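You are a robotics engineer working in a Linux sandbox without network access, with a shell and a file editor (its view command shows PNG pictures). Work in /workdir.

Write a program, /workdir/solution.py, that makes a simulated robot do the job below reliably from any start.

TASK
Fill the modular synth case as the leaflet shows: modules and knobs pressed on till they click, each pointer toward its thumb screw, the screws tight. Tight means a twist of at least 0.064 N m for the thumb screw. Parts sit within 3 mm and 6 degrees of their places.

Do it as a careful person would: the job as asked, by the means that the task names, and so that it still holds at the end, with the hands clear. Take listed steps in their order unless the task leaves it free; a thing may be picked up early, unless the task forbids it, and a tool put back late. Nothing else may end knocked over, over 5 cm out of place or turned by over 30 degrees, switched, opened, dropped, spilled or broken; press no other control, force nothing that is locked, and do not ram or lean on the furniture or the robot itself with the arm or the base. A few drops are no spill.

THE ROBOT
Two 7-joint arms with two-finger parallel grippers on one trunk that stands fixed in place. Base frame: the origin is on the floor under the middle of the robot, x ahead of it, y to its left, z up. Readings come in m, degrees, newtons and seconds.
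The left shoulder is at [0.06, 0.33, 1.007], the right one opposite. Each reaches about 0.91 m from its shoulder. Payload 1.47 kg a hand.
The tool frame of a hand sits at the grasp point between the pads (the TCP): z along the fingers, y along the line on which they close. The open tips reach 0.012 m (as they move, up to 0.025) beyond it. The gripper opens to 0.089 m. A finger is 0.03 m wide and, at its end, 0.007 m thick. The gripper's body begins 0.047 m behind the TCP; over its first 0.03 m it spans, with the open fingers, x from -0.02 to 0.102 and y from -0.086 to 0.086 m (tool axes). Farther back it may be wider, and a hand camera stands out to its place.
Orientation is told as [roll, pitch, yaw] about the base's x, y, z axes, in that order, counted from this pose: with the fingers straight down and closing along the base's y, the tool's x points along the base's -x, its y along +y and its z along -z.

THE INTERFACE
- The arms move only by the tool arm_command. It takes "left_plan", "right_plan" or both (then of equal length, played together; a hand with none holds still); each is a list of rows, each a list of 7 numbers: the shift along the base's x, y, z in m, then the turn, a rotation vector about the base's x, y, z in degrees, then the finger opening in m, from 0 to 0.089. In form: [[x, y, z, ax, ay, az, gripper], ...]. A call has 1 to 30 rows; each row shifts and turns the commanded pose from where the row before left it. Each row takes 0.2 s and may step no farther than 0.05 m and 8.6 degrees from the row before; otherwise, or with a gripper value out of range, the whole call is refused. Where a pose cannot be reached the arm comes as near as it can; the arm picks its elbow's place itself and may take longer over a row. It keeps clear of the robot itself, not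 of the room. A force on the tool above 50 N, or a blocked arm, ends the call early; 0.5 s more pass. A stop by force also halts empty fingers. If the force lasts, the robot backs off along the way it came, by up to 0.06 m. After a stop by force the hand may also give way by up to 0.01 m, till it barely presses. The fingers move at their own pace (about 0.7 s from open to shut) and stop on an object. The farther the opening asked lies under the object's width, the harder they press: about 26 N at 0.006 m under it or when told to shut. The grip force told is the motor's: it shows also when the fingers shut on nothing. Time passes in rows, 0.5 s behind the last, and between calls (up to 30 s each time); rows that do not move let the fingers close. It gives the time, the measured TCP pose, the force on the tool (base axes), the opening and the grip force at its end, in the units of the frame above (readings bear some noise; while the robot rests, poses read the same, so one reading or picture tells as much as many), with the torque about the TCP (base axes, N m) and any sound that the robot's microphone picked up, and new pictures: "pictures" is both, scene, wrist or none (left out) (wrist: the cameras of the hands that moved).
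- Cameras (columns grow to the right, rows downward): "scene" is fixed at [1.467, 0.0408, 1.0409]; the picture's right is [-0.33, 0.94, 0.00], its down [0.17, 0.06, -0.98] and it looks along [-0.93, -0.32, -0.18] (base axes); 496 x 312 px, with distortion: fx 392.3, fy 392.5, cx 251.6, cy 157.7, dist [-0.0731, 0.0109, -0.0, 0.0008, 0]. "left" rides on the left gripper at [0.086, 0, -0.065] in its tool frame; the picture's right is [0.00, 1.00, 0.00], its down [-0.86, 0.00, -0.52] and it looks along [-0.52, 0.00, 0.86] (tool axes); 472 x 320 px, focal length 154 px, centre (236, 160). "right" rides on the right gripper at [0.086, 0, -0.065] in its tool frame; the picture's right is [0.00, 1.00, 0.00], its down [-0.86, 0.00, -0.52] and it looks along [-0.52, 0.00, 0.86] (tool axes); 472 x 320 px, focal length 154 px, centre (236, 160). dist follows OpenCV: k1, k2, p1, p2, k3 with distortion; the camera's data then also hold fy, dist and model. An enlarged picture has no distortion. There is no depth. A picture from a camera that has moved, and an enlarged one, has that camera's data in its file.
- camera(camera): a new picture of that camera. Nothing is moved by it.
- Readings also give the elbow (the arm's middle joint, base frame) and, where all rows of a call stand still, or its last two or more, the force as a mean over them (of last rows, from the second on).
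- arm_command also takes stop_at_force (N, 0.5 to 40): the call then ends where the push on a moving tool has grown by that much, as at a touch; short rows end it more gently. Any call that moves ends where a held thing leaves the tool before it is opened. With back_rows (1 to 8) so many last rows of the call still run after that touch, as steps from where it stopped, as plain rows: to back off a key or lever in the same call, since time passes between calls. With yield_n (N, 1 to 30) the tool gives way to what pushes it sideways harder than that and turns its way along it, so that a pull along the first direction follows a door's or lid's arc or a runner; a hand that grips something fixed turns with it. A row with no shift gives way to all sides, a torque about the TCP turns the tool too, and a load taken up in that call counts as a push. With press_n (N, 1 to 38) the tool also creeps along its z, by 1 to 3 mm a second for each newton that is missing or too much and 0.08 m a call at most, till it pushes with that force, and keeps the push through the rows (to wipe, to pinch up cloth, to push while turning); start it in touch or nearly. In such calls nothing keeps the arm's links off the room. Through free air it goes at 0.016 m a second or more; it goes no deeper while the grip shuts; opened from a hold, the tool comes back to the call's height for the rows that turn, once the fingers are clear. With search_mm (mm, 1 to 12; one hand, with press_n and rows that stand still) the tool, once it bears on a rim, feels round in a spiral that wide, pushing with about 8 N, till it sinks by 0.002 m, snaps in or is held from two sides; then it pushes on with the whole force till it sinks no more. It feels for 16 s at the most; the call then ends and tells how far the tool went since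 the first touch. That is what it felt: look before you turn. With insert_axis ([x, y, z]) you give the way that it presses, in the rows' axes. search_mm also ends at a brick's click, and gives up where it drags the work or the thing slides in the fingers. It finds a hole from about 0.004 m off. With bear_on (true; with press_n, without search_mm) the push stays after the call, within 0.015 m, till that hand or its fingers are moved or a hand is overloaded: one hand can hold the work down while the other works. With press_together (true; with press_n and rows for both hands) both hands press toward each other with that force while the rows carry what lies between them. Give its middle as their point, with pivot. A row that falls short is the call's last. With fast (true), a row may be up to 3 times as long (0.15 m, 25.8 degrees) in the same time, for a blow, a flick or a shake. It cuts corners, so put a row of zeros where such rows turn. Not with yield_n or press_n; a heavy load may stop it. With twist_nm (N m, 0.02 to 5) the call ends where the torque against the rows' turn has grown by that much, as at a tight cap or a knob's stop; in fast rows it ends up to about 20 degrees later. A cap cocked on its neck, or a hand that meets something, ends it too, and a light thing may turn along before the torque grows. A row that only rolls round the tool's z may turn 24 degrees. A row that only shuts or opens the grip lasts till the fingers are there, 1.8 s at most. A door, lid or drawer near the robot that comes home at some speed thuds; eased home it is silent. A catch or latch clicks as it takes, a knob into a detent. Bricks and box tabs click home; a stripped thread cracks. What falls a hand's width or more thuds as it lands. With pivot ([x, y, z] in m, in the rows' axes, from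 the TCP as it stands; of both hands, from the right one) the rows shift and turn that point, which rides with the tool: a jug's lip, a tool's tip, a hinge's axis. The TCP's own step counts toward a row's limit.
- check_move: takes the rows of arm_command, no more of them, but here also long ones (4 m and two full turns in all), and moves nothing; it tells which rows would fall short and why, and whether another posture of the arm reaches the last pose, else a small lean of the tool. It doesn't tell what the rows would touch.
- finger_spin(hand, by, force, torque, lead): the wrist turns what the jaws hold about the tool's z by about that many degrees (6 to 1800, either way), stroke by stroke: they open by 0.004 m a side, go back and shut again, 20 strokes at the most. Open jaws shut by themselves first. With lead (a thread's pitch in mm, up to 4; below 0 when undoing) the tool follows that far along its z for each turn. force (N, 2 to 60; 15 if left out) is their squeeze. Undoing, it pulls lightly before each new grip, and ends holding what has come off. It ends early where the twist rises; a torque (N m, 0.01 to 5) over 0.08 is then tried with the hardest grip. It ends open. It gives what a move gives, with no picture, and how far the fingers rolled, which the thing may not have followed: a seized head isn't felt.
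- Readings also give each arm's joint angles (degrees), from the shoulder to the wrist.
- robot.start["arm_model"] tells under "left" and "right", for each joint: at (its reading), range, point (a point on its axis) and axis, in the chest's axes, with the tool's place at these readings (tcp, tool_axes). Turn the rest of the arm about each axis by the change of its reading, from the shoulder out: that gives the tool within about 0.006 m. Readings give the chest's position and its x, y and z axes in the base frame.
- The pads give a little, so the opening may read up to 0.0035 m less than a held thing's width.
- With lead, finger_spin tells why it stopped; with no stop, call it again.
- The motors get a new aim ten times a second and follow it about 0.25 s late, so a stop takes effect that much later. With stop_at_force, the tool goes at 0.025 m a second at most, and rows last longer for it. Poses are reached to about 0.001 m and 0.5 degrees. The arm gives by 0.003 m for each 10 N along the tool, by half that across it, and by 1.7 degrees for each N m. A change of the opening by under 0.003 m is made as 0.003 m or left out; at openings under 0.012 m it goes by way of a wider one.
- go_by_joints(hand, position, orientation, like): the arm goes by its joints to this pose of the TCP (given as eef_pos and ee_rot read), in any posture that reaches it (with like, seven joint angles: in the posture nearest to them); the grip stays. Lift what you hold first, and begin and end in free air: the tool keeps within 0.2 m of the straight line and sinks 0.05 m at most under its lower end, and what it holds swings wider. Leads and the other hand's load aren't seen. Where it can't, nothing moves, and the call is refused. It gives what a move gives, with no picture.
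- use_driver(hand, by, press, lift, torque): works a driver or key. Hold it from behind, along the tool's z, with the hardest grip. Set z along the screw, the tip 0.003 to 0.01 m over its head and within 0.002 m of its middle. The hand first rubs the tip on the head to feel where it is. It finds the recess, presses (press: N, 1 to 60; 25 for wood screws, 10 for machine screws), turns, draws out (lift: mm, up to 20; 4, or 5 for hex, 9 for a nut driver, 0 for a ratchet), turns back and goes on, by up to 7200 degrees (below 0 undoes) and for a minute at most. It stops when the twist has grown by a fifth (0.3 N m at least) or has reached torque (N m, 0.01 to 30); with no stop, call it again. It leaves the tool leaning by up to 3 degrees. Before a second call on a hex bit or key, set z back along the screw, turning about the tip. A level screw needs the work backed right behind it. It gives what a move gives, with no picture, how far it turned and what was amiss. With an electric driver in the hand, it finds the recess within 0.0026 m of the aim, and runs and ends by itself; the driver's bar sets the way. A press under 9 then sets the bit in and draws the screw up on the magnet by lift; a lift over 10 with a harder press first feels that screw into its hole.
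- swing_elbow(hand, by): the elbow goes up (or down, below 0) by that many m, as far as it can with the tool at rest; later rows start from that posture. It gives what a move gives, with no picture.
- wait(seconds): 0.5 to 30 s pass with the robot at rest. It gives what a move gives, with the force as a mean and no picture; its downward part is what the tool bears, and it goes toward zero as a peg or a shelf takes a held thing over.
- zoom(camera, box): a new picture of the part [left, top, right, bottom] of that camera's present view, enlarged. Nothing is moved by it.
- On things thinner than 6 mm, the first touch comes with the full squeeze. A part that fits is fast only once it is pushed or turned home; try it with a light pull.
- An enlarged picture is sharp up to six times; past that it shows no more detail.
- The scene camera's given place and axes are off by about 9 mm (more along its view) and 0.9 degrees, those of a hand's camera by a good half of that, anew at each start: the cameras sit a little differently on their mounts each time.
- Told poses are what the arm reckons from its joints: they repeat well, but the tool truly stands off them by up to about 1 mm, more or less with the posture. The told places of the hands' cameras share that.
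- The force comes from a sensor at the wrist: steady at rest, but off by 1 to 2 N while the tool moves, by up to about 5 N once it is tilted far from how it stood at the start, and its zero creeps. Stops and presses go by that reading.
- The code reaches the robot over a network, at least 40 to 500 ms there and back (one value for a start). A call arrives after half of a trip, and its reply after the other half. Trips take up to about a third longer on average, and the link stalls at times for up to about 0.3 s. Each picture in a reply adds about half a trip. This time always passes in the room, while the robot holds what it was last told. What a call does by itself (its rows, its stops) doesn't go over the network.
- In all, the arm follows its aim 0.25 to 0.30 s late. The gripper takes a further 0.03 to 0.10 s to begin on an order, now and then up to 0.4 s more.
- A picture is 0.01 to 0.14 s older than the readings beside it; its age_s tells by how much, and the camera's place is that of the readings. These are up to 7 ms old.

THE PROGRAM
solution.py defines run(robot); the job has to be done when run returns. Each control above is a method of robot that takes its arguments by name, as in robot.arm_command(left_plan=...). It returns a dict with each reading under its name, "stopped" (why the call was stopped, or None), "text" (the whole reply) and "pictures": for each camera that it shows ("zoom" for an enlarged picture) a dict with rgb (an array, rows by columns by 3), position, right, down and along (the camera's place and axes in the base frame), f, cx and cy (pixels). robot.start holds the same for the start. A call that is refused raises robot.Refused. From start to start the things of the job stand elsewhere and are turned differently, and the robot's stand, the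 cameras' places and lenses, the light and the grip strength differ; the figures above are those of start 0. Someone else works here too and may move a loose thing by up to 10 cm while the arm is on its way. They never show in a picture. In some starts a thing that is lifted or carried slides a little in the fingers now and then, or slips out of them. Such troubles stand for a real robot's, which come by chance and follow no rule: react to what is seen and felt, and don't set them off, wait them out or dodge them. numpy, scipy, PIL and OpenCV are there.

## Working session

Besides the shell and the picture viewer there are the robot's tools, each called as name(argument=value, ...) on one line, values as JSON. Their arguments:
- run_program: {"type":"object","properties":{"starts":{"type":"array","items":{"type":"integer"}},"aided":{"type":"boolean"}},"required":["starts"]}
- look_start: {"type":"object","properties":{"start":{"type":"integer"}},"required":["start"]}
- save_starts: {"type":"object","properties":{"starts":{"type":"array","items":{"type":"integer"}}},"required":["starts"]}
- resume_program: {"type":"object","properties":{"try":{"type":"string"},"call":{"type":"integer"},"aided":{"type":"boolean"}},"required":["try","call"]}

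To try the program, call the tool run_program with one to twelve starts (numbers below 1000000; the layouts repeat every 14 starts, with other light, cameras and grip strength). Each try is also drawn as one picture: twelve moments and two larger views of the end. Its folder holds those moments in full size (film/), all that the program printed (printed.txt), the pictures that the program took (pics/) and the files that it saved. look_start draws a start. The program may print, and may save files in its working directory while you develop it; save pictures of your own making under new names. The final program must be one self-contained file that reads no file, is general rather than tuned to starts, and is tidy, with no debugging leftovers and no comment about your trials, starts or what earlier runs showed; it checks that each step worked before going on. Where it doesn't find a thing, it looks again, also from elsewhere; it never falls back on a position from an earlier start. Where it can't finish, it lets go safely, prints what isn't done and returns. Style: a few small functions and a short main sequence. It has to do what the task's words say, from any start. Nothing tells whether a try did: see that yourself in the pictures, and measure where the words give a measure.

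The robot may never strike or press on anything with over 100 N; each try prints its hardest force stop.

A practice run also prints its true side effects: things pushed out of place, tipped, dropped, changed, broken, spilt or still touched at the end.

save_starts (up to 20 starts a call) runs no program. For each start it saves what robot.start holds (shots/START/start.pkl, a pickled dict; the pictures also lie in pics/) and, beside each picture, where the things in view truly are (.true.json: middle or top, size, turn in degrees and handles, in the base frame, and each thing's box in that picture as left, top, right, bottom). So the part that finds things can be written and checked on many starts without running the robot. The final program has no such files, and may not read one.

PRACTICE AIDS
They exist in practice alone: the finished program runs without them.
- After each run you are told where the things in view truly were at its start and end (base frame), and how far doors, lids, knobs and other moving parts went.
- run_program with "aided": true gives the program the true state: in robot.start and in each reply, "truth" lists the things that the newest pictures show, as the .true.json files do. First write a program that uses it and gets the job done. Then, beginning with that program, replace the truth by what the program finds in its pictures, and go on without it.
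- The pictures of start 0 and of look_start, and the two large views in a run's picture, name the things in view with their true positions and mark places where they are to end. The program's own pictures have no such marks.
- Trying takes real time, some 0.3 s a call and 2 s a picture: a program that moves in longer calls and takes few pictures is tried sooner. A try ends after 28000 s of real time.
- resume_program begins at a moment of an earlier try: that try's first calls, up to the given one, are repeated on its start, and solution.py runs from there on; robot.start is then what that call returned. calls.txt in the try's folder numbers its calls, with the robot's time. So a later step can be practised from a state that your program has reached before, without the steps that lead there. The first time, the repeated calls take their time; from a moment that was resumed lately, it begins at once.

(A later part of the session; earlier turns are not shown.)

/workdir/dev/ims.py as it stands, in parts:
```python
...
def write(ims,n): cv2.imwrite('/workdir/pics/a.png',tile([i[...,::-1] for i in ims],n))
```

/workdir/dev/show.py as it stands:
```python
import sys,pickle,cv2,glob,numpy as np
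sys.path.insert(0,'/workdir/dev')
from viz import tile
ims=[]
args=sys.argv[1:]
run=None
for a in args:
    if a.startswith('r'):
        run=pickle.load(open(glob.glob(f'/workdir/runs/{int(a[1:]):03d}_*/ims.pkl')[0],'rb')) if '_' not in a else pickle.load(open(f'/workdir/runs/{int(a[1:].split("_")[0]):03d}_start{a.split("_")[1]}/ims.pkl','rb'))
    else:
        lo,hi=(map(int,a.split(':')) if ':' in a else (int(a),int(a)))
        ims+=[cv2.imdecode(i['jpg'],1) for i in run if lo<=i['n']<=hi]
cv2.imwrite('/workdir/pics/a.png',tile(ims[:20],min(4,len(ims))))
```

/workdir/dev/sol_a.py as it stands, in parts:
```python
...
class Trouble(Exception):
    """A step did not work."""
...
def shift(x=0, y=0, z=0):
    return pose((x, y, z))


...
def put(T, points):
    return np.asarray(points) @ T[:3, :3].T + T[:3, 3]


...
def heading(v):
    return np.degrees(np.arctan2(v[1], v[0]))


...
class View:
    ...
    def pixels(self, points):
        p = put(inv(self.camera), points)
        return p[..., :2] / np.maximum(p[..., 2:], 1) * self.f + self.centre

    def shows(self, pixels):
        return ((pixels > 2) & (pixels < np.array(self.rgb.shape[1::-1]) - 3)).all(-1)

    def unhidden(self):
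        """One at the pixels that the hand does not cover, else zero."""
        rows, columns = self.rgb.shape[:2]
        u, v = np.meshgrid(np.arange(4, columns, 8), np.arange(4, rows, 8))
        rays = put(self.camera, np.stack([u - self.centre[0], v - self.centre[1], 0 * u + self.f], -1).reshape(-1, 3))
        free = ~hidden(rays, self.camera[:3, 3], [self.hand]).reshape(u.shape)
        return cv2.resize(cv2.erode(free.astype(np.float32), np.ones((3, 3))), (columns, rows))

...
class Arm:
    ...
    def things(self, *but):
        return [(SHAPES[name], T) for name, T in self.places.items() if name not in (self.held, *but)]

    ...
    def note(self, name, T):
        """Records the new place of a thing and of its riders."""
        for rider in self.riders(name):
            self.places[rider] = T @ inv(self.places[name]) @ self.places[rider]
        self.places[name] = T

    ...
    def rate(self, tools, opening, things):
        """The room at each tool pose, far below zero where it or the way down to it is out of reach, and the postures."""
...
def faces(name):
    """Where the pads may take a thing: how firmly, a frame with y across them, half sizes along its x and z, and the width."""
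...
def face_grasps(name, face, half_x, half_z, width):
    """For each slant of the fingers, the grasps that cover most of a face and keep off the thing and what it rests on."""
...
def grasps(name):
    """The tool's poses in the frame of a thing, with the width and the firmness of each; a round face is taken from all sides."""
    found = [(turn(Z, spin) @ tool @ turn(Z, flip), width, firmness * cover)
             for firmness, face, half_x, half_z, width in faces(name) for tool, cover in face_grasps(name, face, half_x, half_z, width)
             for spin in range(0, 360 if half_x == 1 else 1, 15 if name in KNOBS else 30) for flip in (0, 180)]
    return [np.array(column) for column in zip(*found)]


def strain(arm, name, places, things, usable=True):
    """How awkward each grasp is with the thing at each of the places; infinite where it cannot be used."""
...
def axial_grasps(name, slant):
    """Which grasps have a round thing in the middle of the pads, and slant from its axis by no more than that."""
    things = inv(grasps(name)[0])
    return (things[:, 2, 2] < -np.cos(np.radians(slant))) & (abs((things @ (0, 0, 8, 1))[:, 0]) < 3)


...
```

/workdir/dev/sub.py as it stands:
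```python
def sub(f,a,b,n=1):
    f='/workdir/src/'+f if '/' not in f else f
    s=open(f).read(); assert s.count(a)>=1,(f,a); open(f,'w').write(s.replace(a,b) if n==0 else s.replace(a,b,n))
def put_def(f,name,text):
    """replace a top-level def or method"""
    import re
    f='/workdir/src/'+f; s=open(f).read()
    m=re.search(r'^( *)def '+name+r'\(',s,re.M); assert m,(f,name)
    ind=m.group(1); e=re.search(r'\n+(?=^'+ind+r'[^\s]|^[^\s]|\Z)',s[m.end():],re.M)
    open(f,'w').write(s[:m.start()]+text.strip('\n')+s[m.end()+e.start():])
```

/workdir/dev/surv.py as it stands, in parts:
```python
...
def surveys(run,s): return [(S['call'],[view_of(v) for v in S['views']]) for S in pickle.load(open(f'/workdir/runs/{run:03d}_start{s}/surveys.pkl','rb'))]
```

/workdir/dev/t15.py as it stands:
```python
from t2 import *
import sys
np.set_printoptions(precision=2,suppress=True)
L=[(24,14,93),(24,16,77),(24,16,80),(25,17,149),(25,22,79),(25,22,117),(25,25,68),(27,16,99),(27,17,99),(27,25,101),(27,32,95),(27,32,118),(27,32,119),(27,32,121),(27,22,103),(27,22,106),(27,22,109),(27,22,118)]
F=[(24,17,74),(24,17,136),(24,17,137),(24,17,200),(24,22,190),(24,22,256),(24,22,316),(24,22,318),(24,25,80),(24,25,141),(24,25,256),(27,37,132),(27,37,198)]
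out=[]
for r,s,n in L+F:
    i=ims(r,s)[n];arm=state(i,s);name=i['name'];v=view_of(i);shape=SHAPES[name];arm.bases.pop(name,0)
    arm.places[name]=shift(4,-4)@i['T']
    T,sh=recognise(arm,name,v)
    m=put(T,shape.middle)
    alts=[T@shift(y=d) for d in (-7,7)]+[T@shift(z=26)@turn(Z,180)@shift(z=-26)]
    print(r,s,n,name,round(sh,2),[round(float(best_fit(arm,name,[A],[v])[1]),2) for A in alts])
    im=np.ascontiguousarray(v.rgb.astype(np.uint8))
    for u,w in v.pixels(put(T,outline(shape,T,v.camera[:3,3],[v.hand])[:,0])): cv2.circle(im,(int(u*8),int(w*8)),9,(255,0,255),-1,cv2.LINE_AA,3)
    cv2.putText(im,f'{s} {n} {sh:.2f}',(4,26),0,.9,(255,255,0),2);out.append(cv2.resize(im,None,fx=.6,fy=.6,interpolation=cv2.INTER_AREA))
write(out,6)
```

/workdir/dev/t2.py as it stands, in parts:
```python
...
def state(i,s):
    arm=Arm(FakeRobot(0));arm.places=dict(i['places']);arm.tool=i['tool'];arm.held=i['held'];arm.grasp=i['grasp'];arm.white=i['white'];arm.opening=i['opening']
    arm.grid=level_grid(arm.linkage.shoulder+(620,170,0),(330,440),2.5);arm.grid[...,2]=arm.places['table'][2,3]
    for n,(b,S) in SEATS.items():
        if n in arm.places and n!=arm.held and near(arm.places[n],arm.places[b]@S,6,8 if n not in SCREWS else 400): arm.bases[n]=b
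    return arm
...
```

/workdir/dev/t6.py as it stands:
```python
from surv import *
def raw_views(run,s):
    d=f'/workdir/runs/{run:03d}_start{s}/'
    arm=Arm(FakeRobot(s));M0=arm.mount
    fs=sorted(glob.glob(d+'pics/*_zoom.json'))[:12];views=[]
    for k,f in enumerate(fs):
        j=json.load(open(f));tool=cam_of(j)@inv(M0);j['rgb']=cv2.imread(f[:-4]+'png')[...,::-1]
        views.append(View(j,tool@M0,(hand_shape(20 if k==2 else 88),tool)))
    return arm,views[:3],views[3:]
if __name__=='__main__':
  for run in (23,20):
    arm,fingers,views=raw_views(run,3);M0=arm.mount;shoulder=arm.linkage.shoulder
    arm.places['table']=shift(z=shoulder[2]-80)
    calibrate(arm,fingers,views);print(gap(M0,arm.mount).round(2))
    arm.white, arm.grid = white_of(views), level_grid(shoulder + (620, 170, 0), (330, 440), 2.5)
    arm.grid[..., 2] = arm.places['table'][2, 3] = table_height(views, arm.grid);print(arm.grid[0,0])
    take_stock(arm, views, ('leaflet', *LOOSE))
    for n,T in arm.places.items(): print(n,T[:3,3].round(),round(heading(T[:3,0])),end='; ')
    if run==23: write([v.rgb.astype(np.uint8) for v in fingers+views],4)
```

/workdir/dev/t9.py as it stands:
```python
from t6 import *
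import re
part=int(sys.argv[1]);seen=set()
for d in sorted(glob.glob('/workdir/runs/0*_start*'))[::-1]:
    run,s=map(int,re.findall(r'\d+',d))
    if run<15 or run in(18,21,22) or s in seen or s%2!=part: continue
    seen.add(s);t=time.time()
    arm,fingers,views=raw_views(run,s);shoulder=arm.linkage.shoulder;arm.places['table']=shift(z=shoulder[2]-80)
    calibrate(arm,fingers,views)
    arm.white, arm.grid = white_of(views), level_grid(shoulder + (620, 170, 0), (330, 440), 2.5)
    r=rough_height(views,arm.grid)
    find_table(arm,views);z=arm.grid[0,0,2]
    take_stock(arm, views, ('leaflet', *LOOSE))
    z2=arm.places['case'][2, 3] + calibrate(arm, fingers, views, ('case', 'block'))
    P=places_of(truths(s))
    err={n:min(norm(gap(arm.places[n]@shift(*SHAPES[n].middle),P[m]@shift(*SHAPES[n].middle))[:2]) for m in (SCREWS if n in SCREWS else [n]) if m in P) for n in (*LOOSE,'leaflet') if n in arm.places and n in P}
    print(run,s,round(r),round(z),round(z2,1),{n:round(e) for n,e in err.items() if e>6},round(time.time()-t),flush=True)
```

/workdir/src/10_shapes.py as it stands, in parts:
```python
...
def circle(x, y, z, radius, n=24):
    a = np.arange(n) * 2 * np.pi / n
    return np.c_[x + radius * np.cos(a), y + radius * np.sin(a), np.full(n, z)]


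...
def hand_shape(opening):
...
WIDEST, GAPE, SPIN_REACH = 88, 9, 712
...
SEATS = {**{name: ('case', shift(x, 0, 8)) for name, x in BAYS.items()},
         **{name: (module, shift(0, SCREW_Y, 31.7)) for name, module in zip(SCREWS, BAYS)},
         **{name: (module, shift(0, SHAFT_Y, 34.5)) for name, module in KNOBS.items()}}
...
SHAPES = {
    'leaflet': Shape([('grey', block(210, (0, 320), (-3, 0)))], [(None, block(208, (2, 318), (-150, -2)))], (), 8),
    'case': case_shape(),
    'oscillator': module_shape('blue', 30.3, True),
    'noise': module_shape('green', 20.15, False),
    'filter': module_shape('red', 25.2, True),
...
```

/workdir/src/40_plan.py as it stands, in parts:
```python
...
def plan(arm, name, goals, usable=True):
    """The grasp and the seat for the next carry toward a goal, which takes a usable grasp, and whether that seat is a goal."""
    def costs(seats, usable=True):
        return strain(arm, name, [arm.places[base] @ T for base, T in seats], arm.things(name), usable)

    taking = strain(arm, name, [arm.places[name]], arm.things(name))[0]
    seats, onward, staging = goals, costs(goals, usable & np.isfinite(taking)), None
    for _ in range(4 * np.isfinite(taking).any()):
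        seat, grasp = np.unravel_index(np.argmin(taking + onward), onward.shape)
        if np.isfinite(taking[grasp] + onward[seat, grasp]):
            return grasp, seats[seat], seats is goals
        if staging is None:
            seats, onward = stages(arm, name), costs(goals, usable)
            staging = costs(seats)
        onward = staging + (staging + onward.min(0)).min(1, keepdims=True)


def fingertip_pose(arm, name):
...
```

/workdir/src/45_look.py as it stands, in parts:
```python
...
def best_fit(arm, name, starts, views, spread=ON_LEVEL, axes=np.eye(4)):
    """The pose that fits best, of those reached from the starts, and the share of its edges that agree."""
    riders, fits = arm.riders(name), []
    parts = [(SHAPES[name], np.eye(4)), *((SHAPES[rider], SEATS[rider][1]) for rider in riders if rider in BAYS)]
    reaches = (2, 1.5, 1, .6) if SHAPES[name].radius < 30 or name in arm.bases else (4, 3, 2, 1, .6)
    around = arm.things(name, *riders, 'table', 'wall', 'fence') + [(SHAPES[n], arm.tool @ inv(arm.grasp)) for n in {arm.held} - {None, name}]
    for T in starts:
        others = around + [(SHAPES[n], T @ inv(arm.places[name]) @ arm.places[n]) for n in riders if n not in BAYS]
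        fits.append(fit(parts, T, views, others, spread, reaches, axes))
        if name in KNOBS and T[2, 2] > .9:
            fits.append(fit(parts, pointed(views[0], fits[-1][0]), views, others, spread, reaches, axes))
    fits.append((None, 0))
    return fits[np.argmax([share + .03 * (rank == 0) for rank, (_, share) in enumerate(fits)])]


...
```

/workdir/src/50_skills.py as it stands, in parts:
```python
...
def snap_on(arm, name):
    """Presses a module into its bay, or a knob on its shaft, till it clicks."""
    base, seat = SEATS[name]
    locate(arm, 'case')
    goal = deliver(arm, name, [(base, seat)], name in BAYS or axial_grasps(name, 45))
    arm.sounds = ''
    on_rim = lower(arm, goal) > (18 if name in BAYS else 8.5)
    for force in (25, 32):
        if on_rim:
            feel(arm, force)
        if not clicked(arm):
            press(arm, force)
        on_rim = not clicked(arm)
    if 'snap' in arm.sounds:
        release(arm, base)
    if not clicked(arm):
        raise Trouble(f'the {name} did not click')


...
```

View /workdir/pics/a.png

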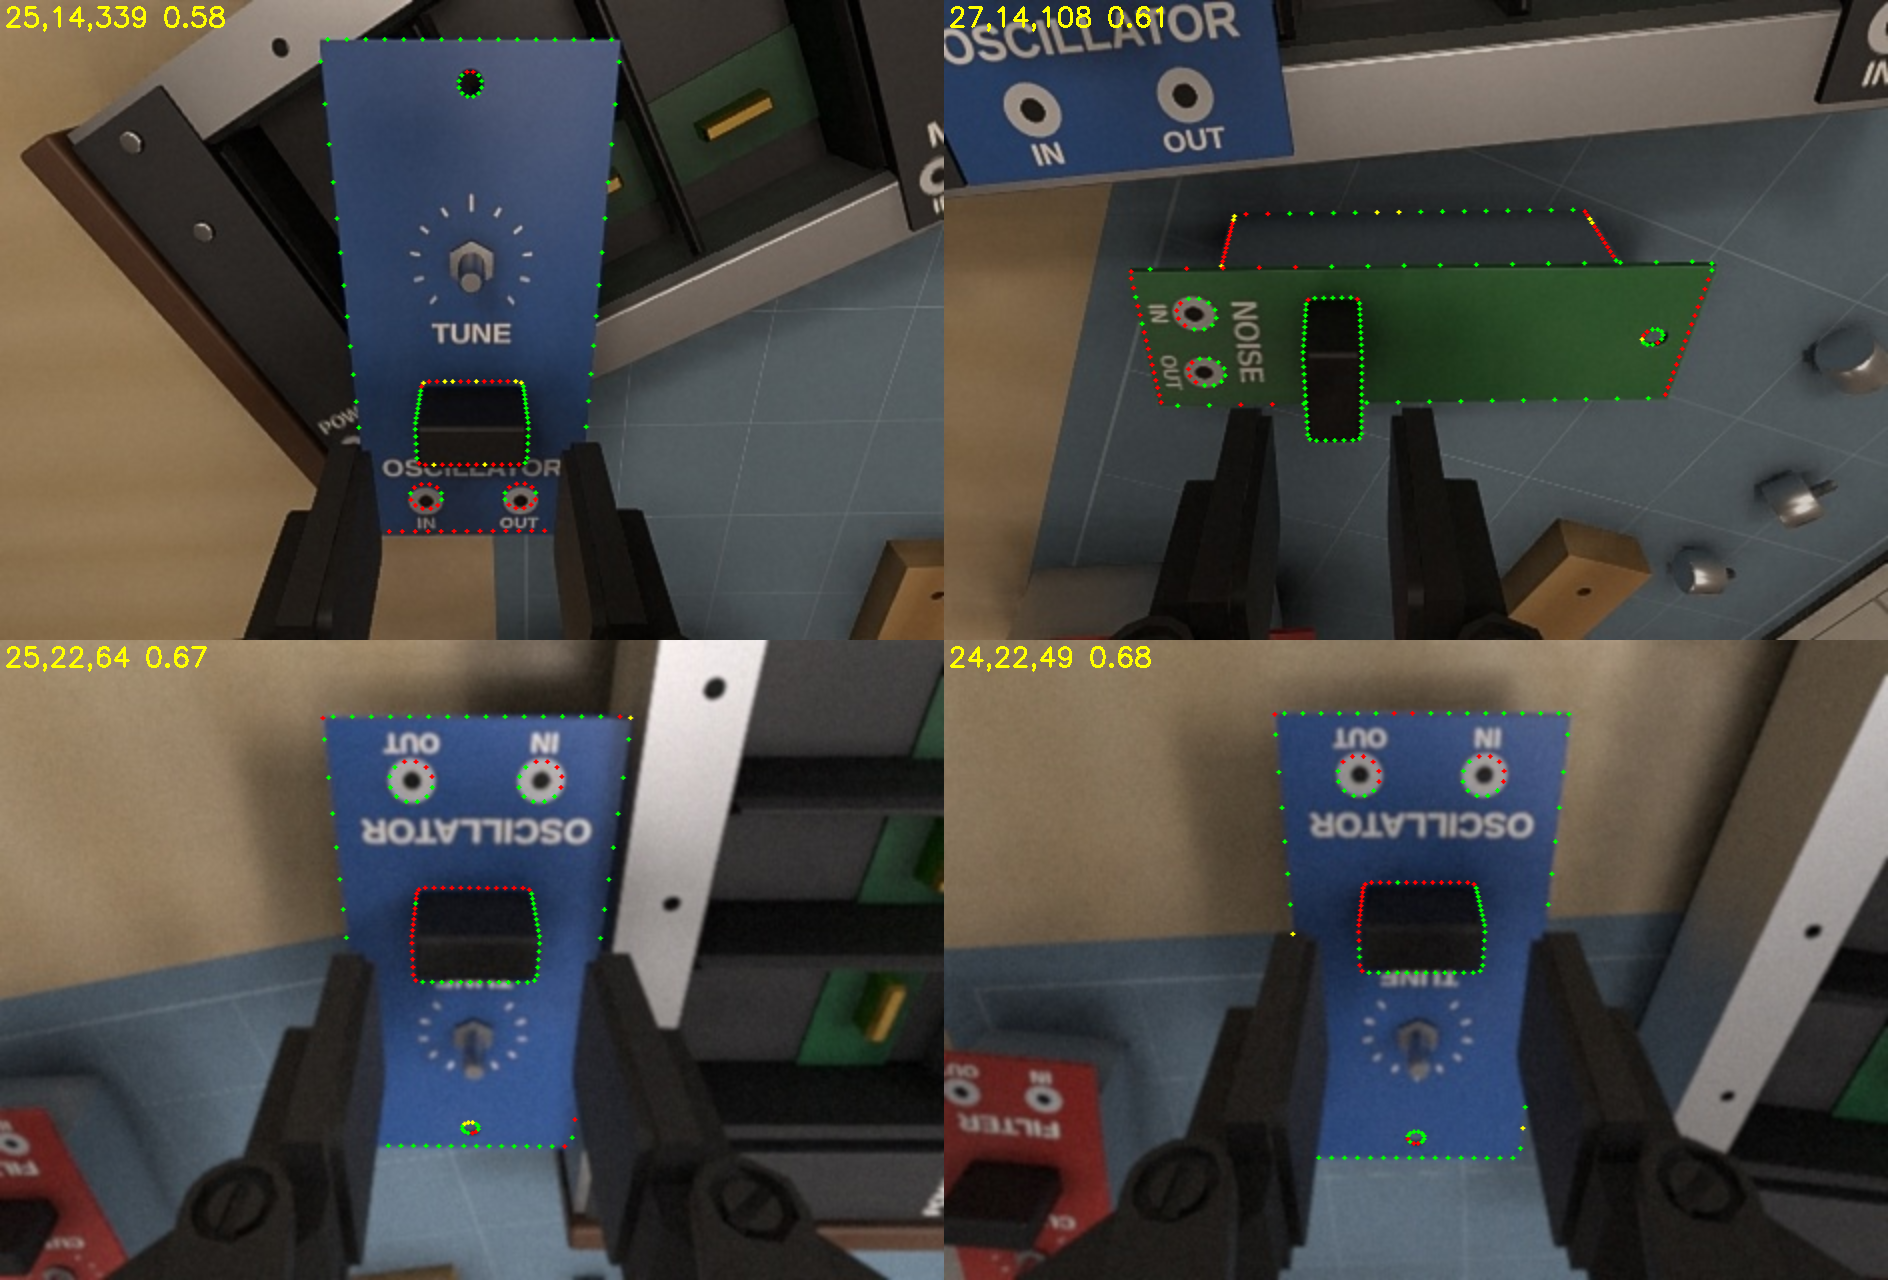

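```bash
cd /workdir && python - <<'E'
import sys;sys.path.insert(0,'dev')
from sub import *
sub('45_look.py',"reaches = (2, 1.5, 1, .6) if SHAPES[name].radius < 30 or name in arm.bases else (4, 3, 2, 1, .6)","reaches = (2, 1.5, 1, .6) if SHAPES[name].radius < 30 else (4, 3, 2, 1.5, 1, 1)[2 * (name in arm.bases):]")
E
./build.sh; cd dev; python t16.py & python t15.py | awk '{printf "%s; ", $0} END {print ""}'; wait
```

```text
case 151 old [0.55 0.67 0.95] new [0.52 0.69 0.95] dp [0.07 0.3  0.8 ] da [0.01 0.06 0.35]
   worst [[0.5794479250907898, 0.517487108707428, 25.0, 17.0, 274.0], [0.5743650794029236, 0.5499570369720459, 25.0, 17.0, 425.0], [0.5778431296348572, 0.5625315308570862, 25.0, 17.0, 198.0], [0.5524560809135437, 0.5722551345825195, 25.0, 14.0, 54.0]]
upright 65 old [0.68 0.72 0.85] new [0.59 0.73 0.9 ] dp [0.12 0.23 0.82] da [0.03 0.15 0.25]
   worst [[0.6836158037185669, 0.5862069129943848, 25.0, 14.0, 339.0], [0.7040131688117981, 0.6314553022384644, 27.0, 14.0, 108.0], [0.7594936490058899, 0.716312050819397, 25.0, 22.0, 64.0], [0.7103825211524963, 0.7236841917037964, 25.0, 17.0, 78.0]]
held 52 old [0.76 0.79 0.86] new [0.71 0.81 0.87] dp [0.17 0.48 0.65] da [0.16 1.24 1.57]
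   worst [[0.8127316832542419, 0.7108902335166931, 25.0, 22.0, 119.0], [0.7559321522712708, 0.790467381477356, 25.0, 22.0, 78.0], [0.8175675868988037, 0.804347813129425, 25.0, 22.0, 59.0], [0.8601100444793701, 0.8151260614395142, 25.0, 14.0, 385.0]]
seated 30 old [0.65 0.77 0.94] new [0.73 0.82 0.95] dp [0.1  0.36 1.19] da [0.04 0.33 0.35]
   worst [[0.7411642074584961, 0.7284768223762512, 27.0, 17.0, 195.0], [0.8987341523170471, 0.8125, 27.0, 17.0, 217.0], [0.8536900877952576, 0.8389424085617065, 27.0, 32.0, 326.0], [0.8917526006698608, 0.8428571224212646, 25.0, 22.0, 134.0]]
24 14 93 filter 0.92 [0.57, 0.49, 0.76]; 24 16 77 noise 0.87 [0.56, 0.49, 0.67]; 24 16 80 noise 0.96 [0.59, 0.56, 0.71]; 25 17 149 noise 0.97 [0.57, 0.59, 0.79]; 25 22 79 noise 0.96 [0.63, 0.64, 0.75]; 25 22 117 noise 0.91 [0.51, 0.57, 0.76]; 25 25 68 noise 0.95 [0.65, 0.5, 0.81]; 27 16 99 noise 0.96 [0.6, 0.59, 0.75]; 27 17 99 noise 0.97 [0.75, 0.51, 0.78]; 27 25 101 noise 0.92 [0.64, 0.5, 0.81]; 27 32 95 noise 0.87 [0.55, 0.58, 0.72]; 27 32 118 noise 0.85 [0.56, 0.46, 0.62]; 27 32 119 noise 0.7 [0.52, 0.49, 0.62]; 27 32 121 noise 0.87 [0.48, 0.53, 0.76]; 27 22 103 noise 0.81 [0.67, 0.66, 0.65]; 27 22 106 noise 0.78 [0.65, 0.59, 0.7]; 27 22 109 noise 0.83 [0.65, 0.61, 0.65]; 27 22 118 noise 0.9 [0.68, 0.62, 0.71]; 24 17 74 oscillator 0.55 [0.37, 0.46, 0.46]; 24 17 136 oscillator 0.52 [0.38, 0.41, 0.5]; 24 17 137 oscillator 0.55 [0.53, 0.55, 0.48]; 24 17 200 oscillator 0.55 [0.35, 0.41, 0.46]; 24 22 190 oscillator 0.49 [0.45, 0.46, 0.5]; 24 22 256 oscillator 0.51 [0.53, 0.41, 0.47]; 24 22 316 oscillator 0.53 [0.52, 0.53, 0.53]; 24 22 318 oscillator 0.5 [0.45, 0.43, 0.47]; 24 25 80 oscillator 0.46 [0.37, 0.32, 0.47]; 24 25 141 oscillator 0.53 [0.42, 0.44, 0.61]; 24 25 256 oscillator 0.47 [0.43, 0.52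, 0.42]; 27 37 132 oscillator 0.49 [0.57, 0.43, 0.37]; 27 37 198 oscillator 0.43 [0.41, 0.41, 0.45]; 
```

```bash
cd /workdir/dev && (python t9.py 0 > /tmp/t9_0.txt 2>&1; python t9.py 1 > /tmp/t9_1.txt 2>&1) & 
cd /workdir/dev && cat > t17.py <<'E'
from t2 import *
np.set_printoptions(precision=1,suppress=True,linewidth=200)
i=ims(27,16)[203];arm=state(i,16);name='blue knob'
for n,T in arm.places.items(): print(n,T[:3,3],round(heading(T[:,0])),T[2,2].round(2))
base,seat=SEATS[name]
us=axial_grasps(name,45)
G=arm.places[base]@seat
tk=strain(arm,name,[arm.places[name]],arm.things(name))[0]
gl=strain(arm,name,[G],arm.things(name),us)[0]
print(np.isfinite(tk).sum(),np.isfinite(gl).sum(),us.sum(),len(us))
tools=G@grasps(name)[0][us]
room,q=arm.rate(tools,29,arm.things(name))
print(np.sort(room)[::-1][:10], (room>-99).sum())
E
python t17.py; grep -n "blue knob" ../runs/027_start16/trace.txt | grep -v " fit " | head -20 | cut -c1-200
```

```text
table [  0.    0.  728.6] 0 1.0
leaflet [ 722.3 -334.8  728.9] 178 0.56
wall [ 722.3 -334.8  728.9] 180 1.0
fence [ 722.3 -334.8  728.9] 180 0.56
case [ 713.4 -145.8  728.6] 171 1.0
oscillator [ 758.4 -153.1  736.3] 172 1.0
noise [ 707.4 -145.4  736.5] 171 1.0
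filter [ 663.  -137.6  736.4] 171 1.0
block [ 526.1 -223.1  728.6] -180 1.0
blue knob [ 609.8 -267.3  728.9] 154 1.0
red knob [569.8 -82.3 728.9] 103 1.0
screw 1 [ 750.3 -208.6  768. ] 172 1.0
screw 2 [ 700.1 -200.6  768.2] 171 1.0
screw 3 [ 654.9 -193.7  768.2] 171 1.0
690 0 298 7916
[-2. -2. -2. -2. -2. -2. -2. -2. -2. -2.] 96
422:[723 t1776] snap_on blue knob q [  9.  12.   4. 125.  -2.  28.   2.]
425:[725 t1778] locate blue knob q [ 10.  20.   6. 110.  -3.  36.   2.]
427:[727 t1782] plan blue knob none
428:[727 t1782] tow blue knob q [  4.   6.   2. 138.   0.  20.  -0.]
432:[736 t1806] locate blue knob q [  2.  27.   1. 112.  -1.  42.  -2.]
434:[739 t1809] plan blue knob none
435:[739 t1809] tow blue knob q [  3.   5.   1. 140.  -1.  20.   1.]
440:[749 t1834] locate blue knob q [  5.  26.   1. 112.  -1.  41.   3.]
442:[752 t1838] plan blue knob none
443:[752 t1838] tow blue knob q [  4.   4.   1. 140.  -0.  20.   0.]
448:[761 t1861] locate blue knob q [  2.  26.   1. 112.  -1.  41.  -2.]
450:[764 t1864] plan blue knob none
451:[764 t1864] tow blue knob q [  2.   4.   1. 141.  -0.  20.   0.]
455:[772 t1887] locate blue knob q [  4.  27.   1. 112.  -1.  42.   3.]
457:[775 t1890] plan blue knob none
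458:[775 t1890] tow blue knob q [  3.   4.   1. 141.  -1.  20.   1.]
462:[783 t1912] locate blue knob q [  2.  27.   1. 112.  -1.  42.  -2.]
464:[786 t1916] plan blue knob none
465:[786 t1916] tow blue knob q [  2.   5.   2. 140.   1.  21.  -0.]
469:[794 t1938] !! TROUBLE the blue knob was taken anew too often
```

```bash
cd /workdir/dev && cat >> t17.py <<'E'
for n in arm.places:
    if n!=name:
        r,_=arm.rate(tools,29,[(SHAPES[n],arm.places[n])]);print(n,r.max().round(2),r[r>-99].min().round(2))
k=np.argsort(room)[::-1][:5]
for j in k: print((inv(G)@tools[j])[:3].round(2).tolist(),q[j])
E
python t17.py | tail -19
```

```text
[-2. -2. -2. -2. -2. -2. -2. -2. -2. -2.] 96
table 36.85 30.18
leaflet 147.07 28.55
wall 145.44 32.2
fence 146.67 27.75
case 8.64 -5.16
oscillator -2.05 -9.26
noise 16.79 4.04
filter 43.02 -9.08
block 141.58 32.66
red knob 159.18 41.2
screw 1 13.49 -2.17
screw 2 25.55 8.44
screw 3 52.19 -0.86
[[-0.95, 0.26, -0.17, 2.4], [0.25, 0.97, 0.04, -0.64], [0.17, 0.0, -0.98, 22.57]] [15.3 54.4 -1.2 66.3 -6.6 51.5 41.6]
[[-0.25, -0.97, -0.04, 0.64], [-0.95, 0.26, -0.17, 2.4], [0.17, -0.0, -0.98, 22.57]] [  9.6  57.    1.5  61.1   8.5  56.7 -60.9]
[[0.95, 0.26, -0.17, 2.4], [0.25, -0.97, -0.04, 0.64], [-0.17, -0.0, -0.98, 22.57]] [   6.    53.1   11.    70.1  -13.    48.  -167. ]
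[[0.95, -0.26, -0.17, 2.4], [-0.25, -0.97, 0.04, -0.64], [-0.17, -0.0, -0.98, 22.57]] [  15.3   54.4   -1.2   66.3   -6.6   51.5 -138.4]
[[-0.95, -0.26, -0.17, 2.4], [-0.25, 0.97, -0.04, 0.64], [0.17, -0.0, -0.98, 22.57]] [13.3 52.5 -0.2 70.4 -1.3 47.2  7.1]
```

```bash
cd /workdir/dev && cat > t18.py <<'E'
from t2 import *
np.set_printoptions(precision=1,suppress=True,linewidth=200)
for name in ('blue knob','screw 1'):
  f=faces(name)[0]
  for tool,c in face_grasps(name,*f[1:]):
    th=inv(tool);sl=np.degrees(np.arccos(-tool[2,2]))
    if sl<46: print(name,round(sl),'x',(th@(0,0,8,1))[0].round(1),'low',put(tool,hand_shape(f[-1]+GAPE).corners)[:,2].min().round(1),round(c,2))
E
python t18.py;cat /tmp/t9_0.txt
```

```text
blue knob 40 x 7.7 low -12.7 0.73
blue knob 40 x 8.7 low -10.3 0.47
blue knob 40 x -5.3 low -2.8 0.82
blue knob 40 x 1.7 low -10.4 0.98
blue knob 40 x 9.7 low -11.7 0.43
blue knob 40 x 6.7 low -7.5 0.51
blue knob 40 x -10.3 low 2.7 0.47
blue knob 40 x 7.7 low -8.1 0.45
blue knob 30 x 0.7 low -8.7 0.99
blue knob 30 x 9.8 low -8.8 0.46
blue knob 30 x -11.2 low 2.5 0.45
blue knob 30 x -4.2 low -3.6 0.86
blue knob 30 x 6.7 low -8.2 0.7
blue knob 30 x 6.8 low -9.9 0.8
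blue knob 30 x 10.7 low -11.1 0.44
blue knob 20 x 0.8 low -6.3 0.99
blue knob 20 x 6.8 low 3.0 0.27
blue knob 20 x 5.8 low -6.1 0.77
blue knob 20 x 5.8 low -8.0 0.84
blue knob 20 x 9.8 low -6.5 0.54
blue knob 20 x -11.2 low 2.5 0.46
blue knob 20 x 3.8 low -5.4 0.85
blue knob 20 x 10.8 low -9.7 0.55
blue knob 10 x 3.9 low -5.8 0.92
blue knob 10 x 8.9 low 3.1 0.35
blue knob 10 x 8.9 low -3.7 0.64
blue knob 10 x -4.1 low 2.4 0.62
blue knob 10 x 6.9 low 2.5 0.47
blue knob 10 x 9.9 low -3.9 0.6
blue knob 10 x 9.9 low -5.9 0.66
blue knob 10 x -0.1 low -4.2 1.0
blue knob 10 x -10.1 low 2.5 0.5
blue knob 0 x 5.0 low 2.8 0.67
blue knob 0 x 9.0 low 2.8 0.53
blue knob 0 x -11.0 low 9.8 0.21
blue knob 0 x 9.0 low -2.2 0.71
blue knob 0 x 3.0 low 2.8 0.72
blue knob 0 x -11.0 low 2.8 0.46
blue knob 0 x 10.0 low -0.2 0.61
blue knob 0 x 0.0 low 2.8 0.75
blue knob 0 x 3.0 low -2.2 0.96
blue knob 0 x -11.0 low -2.2 0.62
blue knob 0 x 11.0 low 2.8 0.46
blue knob 0 x 0.0 low -2.2 1.0
blue knob 0 x 11.0 low -0.2 0.57
blue knob 0 x 11.0 low -2.2 0.62
screw 1 40 x 9.0 low -14.1 0.75
screw 1 40 x 9.0 low -14.9 0.75
screw 1 40 x -11.0 low 2.6 0.37
screw 1 40 x 14.0 low -15.8 0.3
screw 1 40 x 11.0 low -11.5 0.44
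screw 1 40 x 11.0 low -13.8 0.63
screw 1 40 x 11.0 low -15.4 0.63
screw 1 40 x 4.0 low -12.4 0.96
screw 1 40 x 8.0 low -11.9 0.8
screw 1 40 x 12.0 low -13.0 0.4
screw 1 40 x 4.0 low -14.7 0.96
screw 1 40 x -9.0 low 0.5 0.54
screw 1 40 x 12.0 low -16.0 0.51
screw 1 30 x 12.8 low -12.0 0.42
screw 1 30 x -11.2 low 2.6 0.38
screw 1 30 x 13.8 low -13.3 0.31
screw 1 30 x 2.8 low -10.4 0.98
screw 1 30 x 2.8 low -13.0 0.98
screw 1 30 x 10.8 low -11.8 0.66
screw 1 30 x 10.7 low -12.7 0.66
screw 1 30 x 10.8 low -13.6 0.66
screw 1 30 x -10.3 low 0.4 0.52
screw 1 30 x 7.7 low -11.2 0.8
screw 1 30 x 7.8 low -12.9 0.8
screw 1 30 x 11.7 low -13.2 0.56
screw 1 20 x 12.5 low -9.4 0.49
screw 1 20 x 8.5 low -12.7 0.75
screw 1 20 x 1.5 low -10.3 0.99
screw 1 20 x -11.5 low 2.6 0.38
screw 1 20 x 13.5 low -10.6 0.33
screw 1 20 x 6.5 low -8.3 0.84
screw 1 20 x 6.5 low -11.1 0.84
screw 1 20 x 10.5 low -9.6 0.66
screw 1 20 x 10.5 low -10.6 0.66
screw 1 20 x 0.5 low -8.1 1.0
screw 1 20 x -9.5 low 0.0 0.56
screw 1 10 x 4.3 low -8.0 0.92
screw 1 10 x 9.3 low -5.9 0.71
screw 1 10 x 8.3 low 3.1 0.25
screw 1 10 x 8.3 low 0.2 0.44
screw 1 10 x -8.7 low 0.2 0.59
screw 1 10 x 7.3 low 0.3 0.47
screw 1 10 x 7.3 low -6.5 0.8
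screw 1 10 x 7.3 low -7.5 0.8
screw 1 10 x 12.3 low -6.4 0.55
screw 1 10 x 12.3 low -7.4 0.55
screw 1 10 x -10.7 low 2.5 0.41
screw 1 10 x 11.3 low 0.6 0.31
screw 1 10 x 0.3 low -5.3 1.0
screw 1 10 x 0.3 low -7.3 1.0
screw 1 10 x 5.3 low -5.2 0.89
screw 1 10 x 10.3 low 2.8 0.22
screw 1 10 x 10.3 low 0.8 0.33
screw 1 10 x 10.3 low -8.1 0.66
screw 1 0 x 9.0 low 2.6 0.47
screw 1 0 x 9.0 low 0.6 0.59
screw 1 0 x 9.0 low -2.4 0.71
screw 1 0 x 9.0 low -4.4 0.71
screw 1 0 x 3.0 low -3.4 0.96
screw 1 0 x 3.0 low -4.4 0.96
screw 1 0 x 8.0 low 0.6 0.63
screw 1 0 x 6.0 low 2.6 0.56
screw 1 0 x -11.0 low 2.6 0.41
screw 1 0 x -11.0 low 0.6 0.52
screw 1 0 x 0.0 low 2.6 0.67
screw 1 0 x 0.0 low 0.6 0.83
screw 1 0 x 11.0 low 2.6 0.41
screw 1 0 x -11.0 low -4.4 0.62
screw 1 0 x 11.0 low 0.6 0.52
screw 1 0 x 0.0 low -2.4 1.0
screw 1 0 x 0.0 low -4.4 1.0
screw 1 0 x 11.0 low -2.4 0.62
screw 1 0 x -11.0 low -2.4 0.62
screw 1 0 x 11.0 low -4.4 0.62
screw 1 0 x 5.0 low 0.6 0.74
screw 1 0 x 5.0 low -4.4 0.89
Traceback (most recent call last):
  File "/workdir/dev/t9.py", line 8, in <module>
    arm,fingers,views=raw_views(run,s);shoulder=arm.linkage.shoulder;arm.places['table']=shift(z=shoulder[2]-80)
                      ~~~~~~~~~^^^^^^^
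  File "/workdir/dev/t6.py", line 4, in raw_views
    arm=Arm(FakeRobot(s));M0=arm.mount
            ~~~~~~~~~^^^
  File "/workdir/dev/data.py", line 50, in __init__
    def __init__(s,n): s.start=pickle.load(open(f'/workdir/shots/{n}/start.pkl','rb'))
                                           ~~~~^^^^^^^^^^^^^^^^^^^^^^^^^^^^^^^^^^^^^^
FileNotFoundError: [Errno 2] No such file or directory: '/workdir/shots/32/start.pkl'
```

```bash
cd /workdir && python - <<'E'
import sys;sys.path.insert(0,'dev')
from sub import *
put_def('40_plan.py','axial_grasps','''
def axial_grasps(name, most):
    """Which grasps slant from the axis of a round thing by no more than that, and have it as near the pads' middle as may be."""
    things = inv(grasps(name)[0])
    slant = np.degrees(np.arccos(-things[:, 2, 2].clip(-1, 1)))
    return (slant < most) & (abs((things @ (0, 0, 8, 1))[:, 0]) < 1.5 + slant / 2)
''')
sub('50_skills.py',"axial_grasps(name, 45)","axial_grasps(name, 25)")
sub('40_plan.py',"""            staging = costs(seats)
""","""            staging = costs(seats)
            if np.isinf(onward).all():
                raise Trouble(f'the place for the {name} is out of reach')
""")
E
./build.sh; cd dev; sed -i 's/if run<15 or/if not os.path.exists(f"\/workdir\/shots\/{s}") or run<15 or/' t9.py; (python t9.py 0 > /tmp/t9_0.txt 2>&1; python t9.py 1 > /tmp/t9_1.txt 2>&1) &
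cd /workdir/dev; cat > t17.py <<'E'
from t2 import *
np.set_printoptions(precision=1,suppress=True,linewidth=200)
i=ims(27,16)[203];arm=state(i,16);name='blue knob'
base,seat=SEATS[name]
for d in (0,20,40,60):
    arm.note('case',shift(20*(d>0))@arm.places['case'])
    r=plan(arm,name,[(base,seat)],axial_grasps(name,25))
    G=grasps(name)[0][r[0]];print(d,r[2],np.degrees(np.arccos(-G[2,2])),(inv(G)@(0,0,8,1))[0],grasps(name)[2][r[0]])
E
python t17.py; grep -v " fit " ../runs/027_start37/trace.txt | sed -n '1,200p' | grep -n "DROP\|TROUBLE\|survey\|locate" | head -20 | cut -c1-160;  grep -A8 DROP ../runs/027_start37/trace.txt | head -14 | cut -c1-200
```

```text
0 True 9.999999999999975 -4.086824088833465 0.6163522012578615
20 True 10.000000000000012 -4.086824088833465 0.6163522012578615
40 True 9.999999999999975 -4.086824088833465 0.6163522012578615
60 True 20.00000000000001 -11.171010071662836 0.46372239747634064
2:[15 t30] survey q [ 21.  21.  26. 101.  22.  19. -42.]
4:[30 t48] locate case q [ 22.  -9.  15. 113.   3.  65.  -2.]
5:[32 t83] locate oscillator q [  5.  20.  -1. 109.   1.  36.  -1.]
7:[46 t111] DROP oscillator 3 15 [ 669.  -238.3  854.9]
8:[46 t111] !! TROUBLE dropped
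13:[50 t116] locate case q [ 8. 29.  1. 93. -2. 53. 10.]
14:[52 t118] locate oscillator q [  3.  20.   1. 109.  -0.  36.   0.]
15:[57 t127] survey q [ -3.  11.   6. 116.  -1.  38. -64.]
16:[103 t251] !! TROUBLE the oscillator was not found
21:[107 t263] locate case q [  1.  13.   5. 109.  -0.  43. -63.]
22:[110 t268] locate oscillator q [  8.  20.  -5. 109.   2.  36.  -2.]
23:[115 t276] survey q [  2.  11.   1. 116.   1.  38. -65.]
24:[161 t402] !! TROUBLE the oscillator was not found
29:[165 t413] locate case q [  4.  -0.  -3. 132.   2.  33. -66.]
30:[168 t418] locate oscillator q [ 10.  20.  -7. 109.   4.  36.  -3.]
31:[173 t427] survey q [  4.  11.  -2. 117.   2.  38. -65.]
33:[223 t564] !! TROUBLE the oscillator is no longer where it was
38:[227 t570] locate case q [  0.  52.   2.  55.  -3.  73. -87.]
39:[231 t577] locate oscillator q [ 14.  20. -12. 110.   6.  36.  -4.]
40:[236 t586] survey q [ -0.  20.  -5. 103.   4.  43. -66.]
[46 t111] DROP oscillator 3 15 [ 669.  -238.3  854.9]
[46 t111] !! TROUBLE dropped
[46 t111] recover q [ 8. 31.  1. 95. -2. 49. 10.]
[47 t112] let_go q [ 8. 31.  1. 95. -2. 49. 10.]
[48 t114]   * arm_command {'yield_n': 2} | stop:  | heard: None F [-0.1, -0.1, 0.1] T [0.02, -0.01, -0.01] p [0.669, -0.2383, 0.855] w 0.0 q [8.2, 31.0, 0.7, 94.8, -1.6, 49.4, 10.1] {}
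[50 t116] snap_on oscillator q [ 8. 29.  1. 93. -2. 53. 10.]
[50 t116] locate case q [ 8. 29.  1. 93. -2. 53. 10.]
[52 t118]   fit 95 case  0.98 [ 738.4 -286.2  750.7] d [-0.2  0.2  0.2 -0.   0.  -0. ]
[52 t118] locate oscillator q [  3.  20.   1. 109.  -0.  36.   0.]
```

```bash
cd /workdir && grep " fit " runs/027_start37/trace.txt | awk '$5=="oscillator"' | sed -n '8,75p' | awk '{print $1,$4,$6,$7,$8,$9,$10}' | tr '\n' ';' | cut -c1-2500; python dev/show.py r27_37 96:98 123:126 131:134 148:152
```

```text
[30 15 0.35 [ 540.5 -259.5 756.8];[30 16 0.35 [ 912.5 -289.4 756.8];[30 17 0.54 [ 564.7 -285.6 753.4];[30 52 0.96 [ 566.7 -254.7 754.6];[30 53 0.61 [ 566.5 -214.6 754.5];[30 54 0.49 [ 909.4 -251.7 758.9];[30 55 0.51 [ 492.4 -233.7 754.9];[30 56 0.40 [ 591.7 -262.9 758.5];[30 57 0.51 [ 601.1 -288.1 755.1];[30 58 0.62 [ 566.9 -282.1 755.;[30 59 0.58 [ 566.7 -310.9 754.6];[30 60 0.44 [ 543.2 -263.5 758.6];[30 61 0.36 [ 914.2 -289.4 758.9];[34 93 0.93 [ 565.2 -254.6 754.3];[39 94 0.64 [ 564.8 -255. 754.3];[54 96 0.38 [ 659.2 -284.2 798.4];[57 97 0.54 [ 662.5 -281.6 794.8];[57 98 0.43 [ 690.5 -274.4 800.6];[73 99 0.39 [ 527.8 -269.1 758.8];[73 100 0.38 [ 526.1 -237.9 758.5];[73 101 0.52 [ 908.7 -254.7 758.6];[73 102 0.30 [ 605.2 -288.5 758.9];[73 103 0.35 [ 913.1 -290.1 758.7];[73 104 0.30 [ 543.1 -201.3 758.6];[73 105 0.32 [ 605.1 -263.2 758.8];[73 106 0.33 [ 520.2 -304.7 758.6];[73 107 0.39 [ 716.3 -231.5 798.5];[73 108 0.38 [ 748.2 -231.7 798.2];[73 109 0.35 [ 747.7 -344.9 798.5];[73 110 0.36 [ 652.2 -287.5 798.3];[73 111 0.41 [ 693.5 -231.8 798.4];[73 112 0.37 [ 772.7 -229. 798.2];[73 113 0.35 [ 655.3 -318. 798.6];[73 114 0.36 [ 779.4 -344.1 798.4];[76 115 0.49 [ 887.3 -252.8 758.6];[79 116 0.43 [ 904.1 -236.3 758.7];[79 117 0.37 [ 883. -246.6 799.;[82 118 0.45 [ 527.7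 -275.7 758.7];[85 119 0.48 [ 526.5 -238.6 758.7];[85 120 0.43 [ 521.6 -247.6 770.;[88 121 0.33 [ 531.4 -262.2 758.7];[91 122 0.43 [ 549.4 -259.2 754.9];[91 123 0.41 [ 521.1 -269.4 770.8];[94 124 0.55 [ 719.9 -235.1 798.2];[97 125 0.45 [ 713.7 -224.2 798.5];[97 126 0.59 [ 719.4 -225.9 810.;[100 127 0.51 [ 700. -235.8 798.3];[103 128 0.42 [ 709.6 -224.6 798.4];[103 129 0.51 [ 714.1 -227.4 795.9];[112 131 0.39 [ 642.1 -262.8 798.3];[115 132 0.59 [ 654.7 -268.3 798.8];[115 133 0.40 [ 692.7 -287.7 820.5];[131 134 0.39 [ 528.2 -269.4 759.;[131 135 0.37 [ 526.4 -238.1 758.6];[131 136 0.51 [ 908.4 -254.5 758.7];[131 137 0.36 [ 913.1 -289.3 758.6];[131 138 0.30 [ 542.7 -201.4 758.7];[131 139 0.38 [ 603.5 -284.5 758.7];[131 140 0.28 [ 438.9 -260.7 758.7];[131 141 0.36 [ 602.6 -260. 758.7];[131 142 0.39 [ 713. -230. 799.];[131 143 0.37 [ 747.7 -231.4 798.3];[131 144 0.37 [ 782.3 -230.9 797.5];[131 145 0.39 [ 652.4 -287.7 798.5];[131 146 0.36 [ 748.2 -344.1 798.2];[131 147 0.31 [ 654.1 -318.7 798.5];[131 148 0.38 [ 779.9 -344.4 798.4];[131 149 0.40 [ 707.2 -345.6 798.2];
```

View /workdir/pics/a.png

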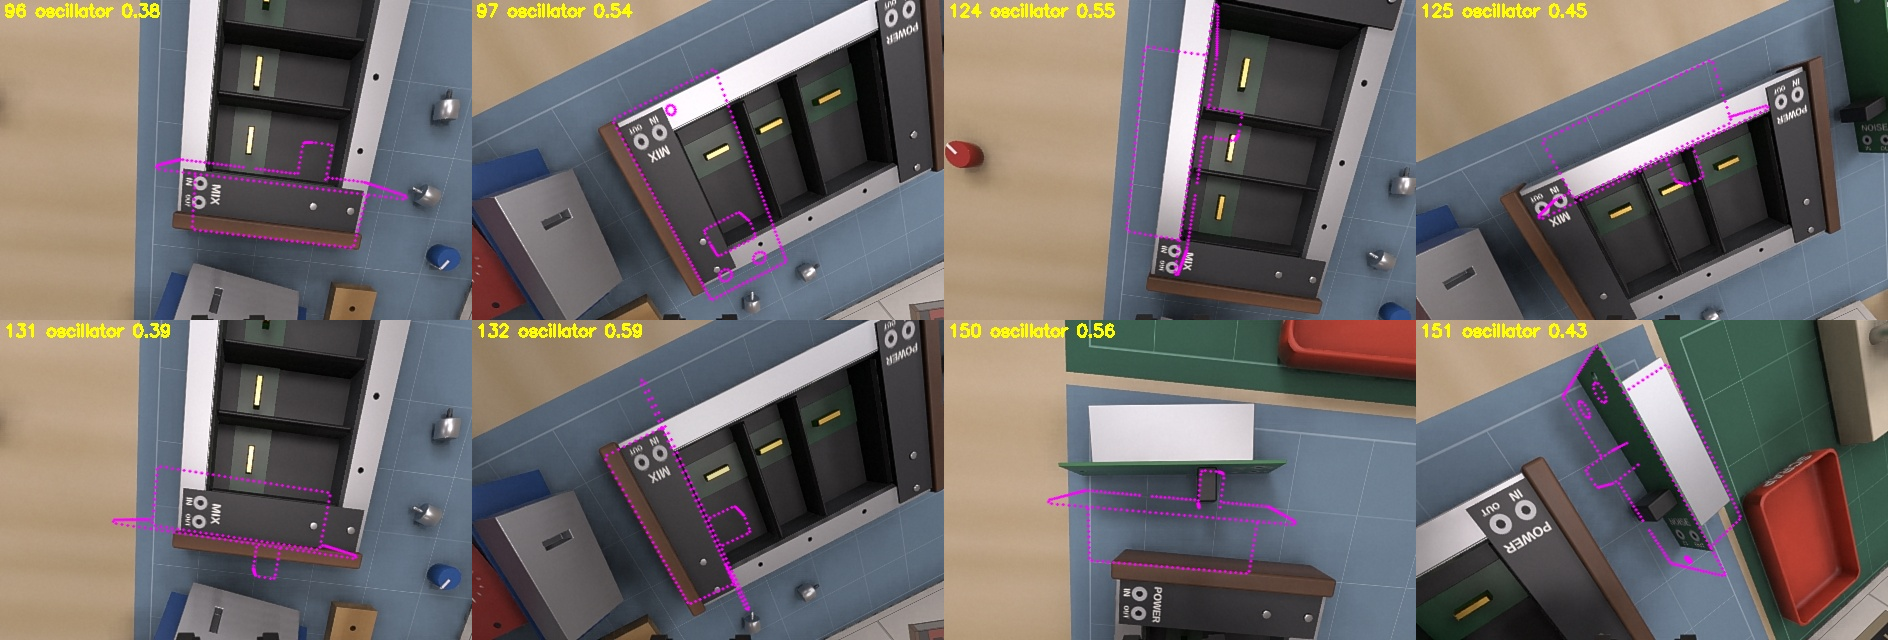

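```bash
cd /workdir/dev && grep -n "DROP\|TROUBLE" ../runs/027_start32/trace.txt | cut -c1-140 | head -20; cat > t19.py <<'E'
from t2 import *
S=surveys(27,32);call,views=S[-1];print([c for c,_ in S])
P=np.array([416,-309,737.])
out=[]
for v in views:
    px=v.pixels(P);im=np.ascontiguousarray(v.rgb.astype(np.uint8));print(px.round(),v.unhidden()[int(np.clip(px[1],0,319)),int(np.clip(px[0],0,471))])
    if v.shows(px): cv2.circle(im,tuple(px.astype(int)),16,(255,0,255),1)
    out.append(im)
write(out,3)
E
python t19.py
```

```text
155:[132 t266] !! TROUBLE a move was stopped in row 6 (right hand): the arm was blocked (forearm on something outside); the commanded pose i
189:[180 t364] DROP noise 6 35 [ 600.5 -115.5  840.2]
190:[180 t364] !! TROUBLE dropped
203:[199 t405] !! TROUBLE the noise is no longer where it was
268:[302 t596] DROP filter 15 18 [ 683.2 -163.3  865.1]
269:[302 t596] !! TROUBLE dropped
382:[516 t974] !! TROUBLE the screw 3 was not found
405:[578 t1076] !! TROUBLE the screw 3 was not found
434:[643 t1181] !! TROUBLE the screw 3 was not found
457:[706 t1284] !! TROUBLE the screw 3 was not found
486:[771 t1390] !! TROUBLE the screw 3 was not found
509:[834 t1494] !! TROUBLE the screw 3 was not found
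538:[899 t1601] !! TROUBLE the screw 3 was not found
614:[1046 t2101] !! TROUBLE the screw 3 was not found
640:[1108 t2202] !! TROUBLE the screw 3 was not found
666:[1168 t2298] !! TROUBLE the screw 3 was not found
692:[1230 t2399] !! TROUBLE the screw 3 was not found
718:[1290 t2498] !! TROUBLE the screw 3 was not found
746:[1354 t2607] !! TROUBLE the screw 3 was not found
768:[1414 t2708] !! TROUBLE the screw 3 was not found
[30, 121, 161, 251, 331, 485, 547, 611, 674, 740, 802, 868, 1017, 1078, 1139, 1200, 1261, 1322, 1385]
[327. 232.] 1.0
[305. 334.] 1.0
[234. 220.] 1.0
[235. 325.] 1.0
[233. 520.] 1.0
[336. 536.] 1.0
[429. 581.] 0.0
[396. 299.] 0.0
[362. 364.] 1.0
```

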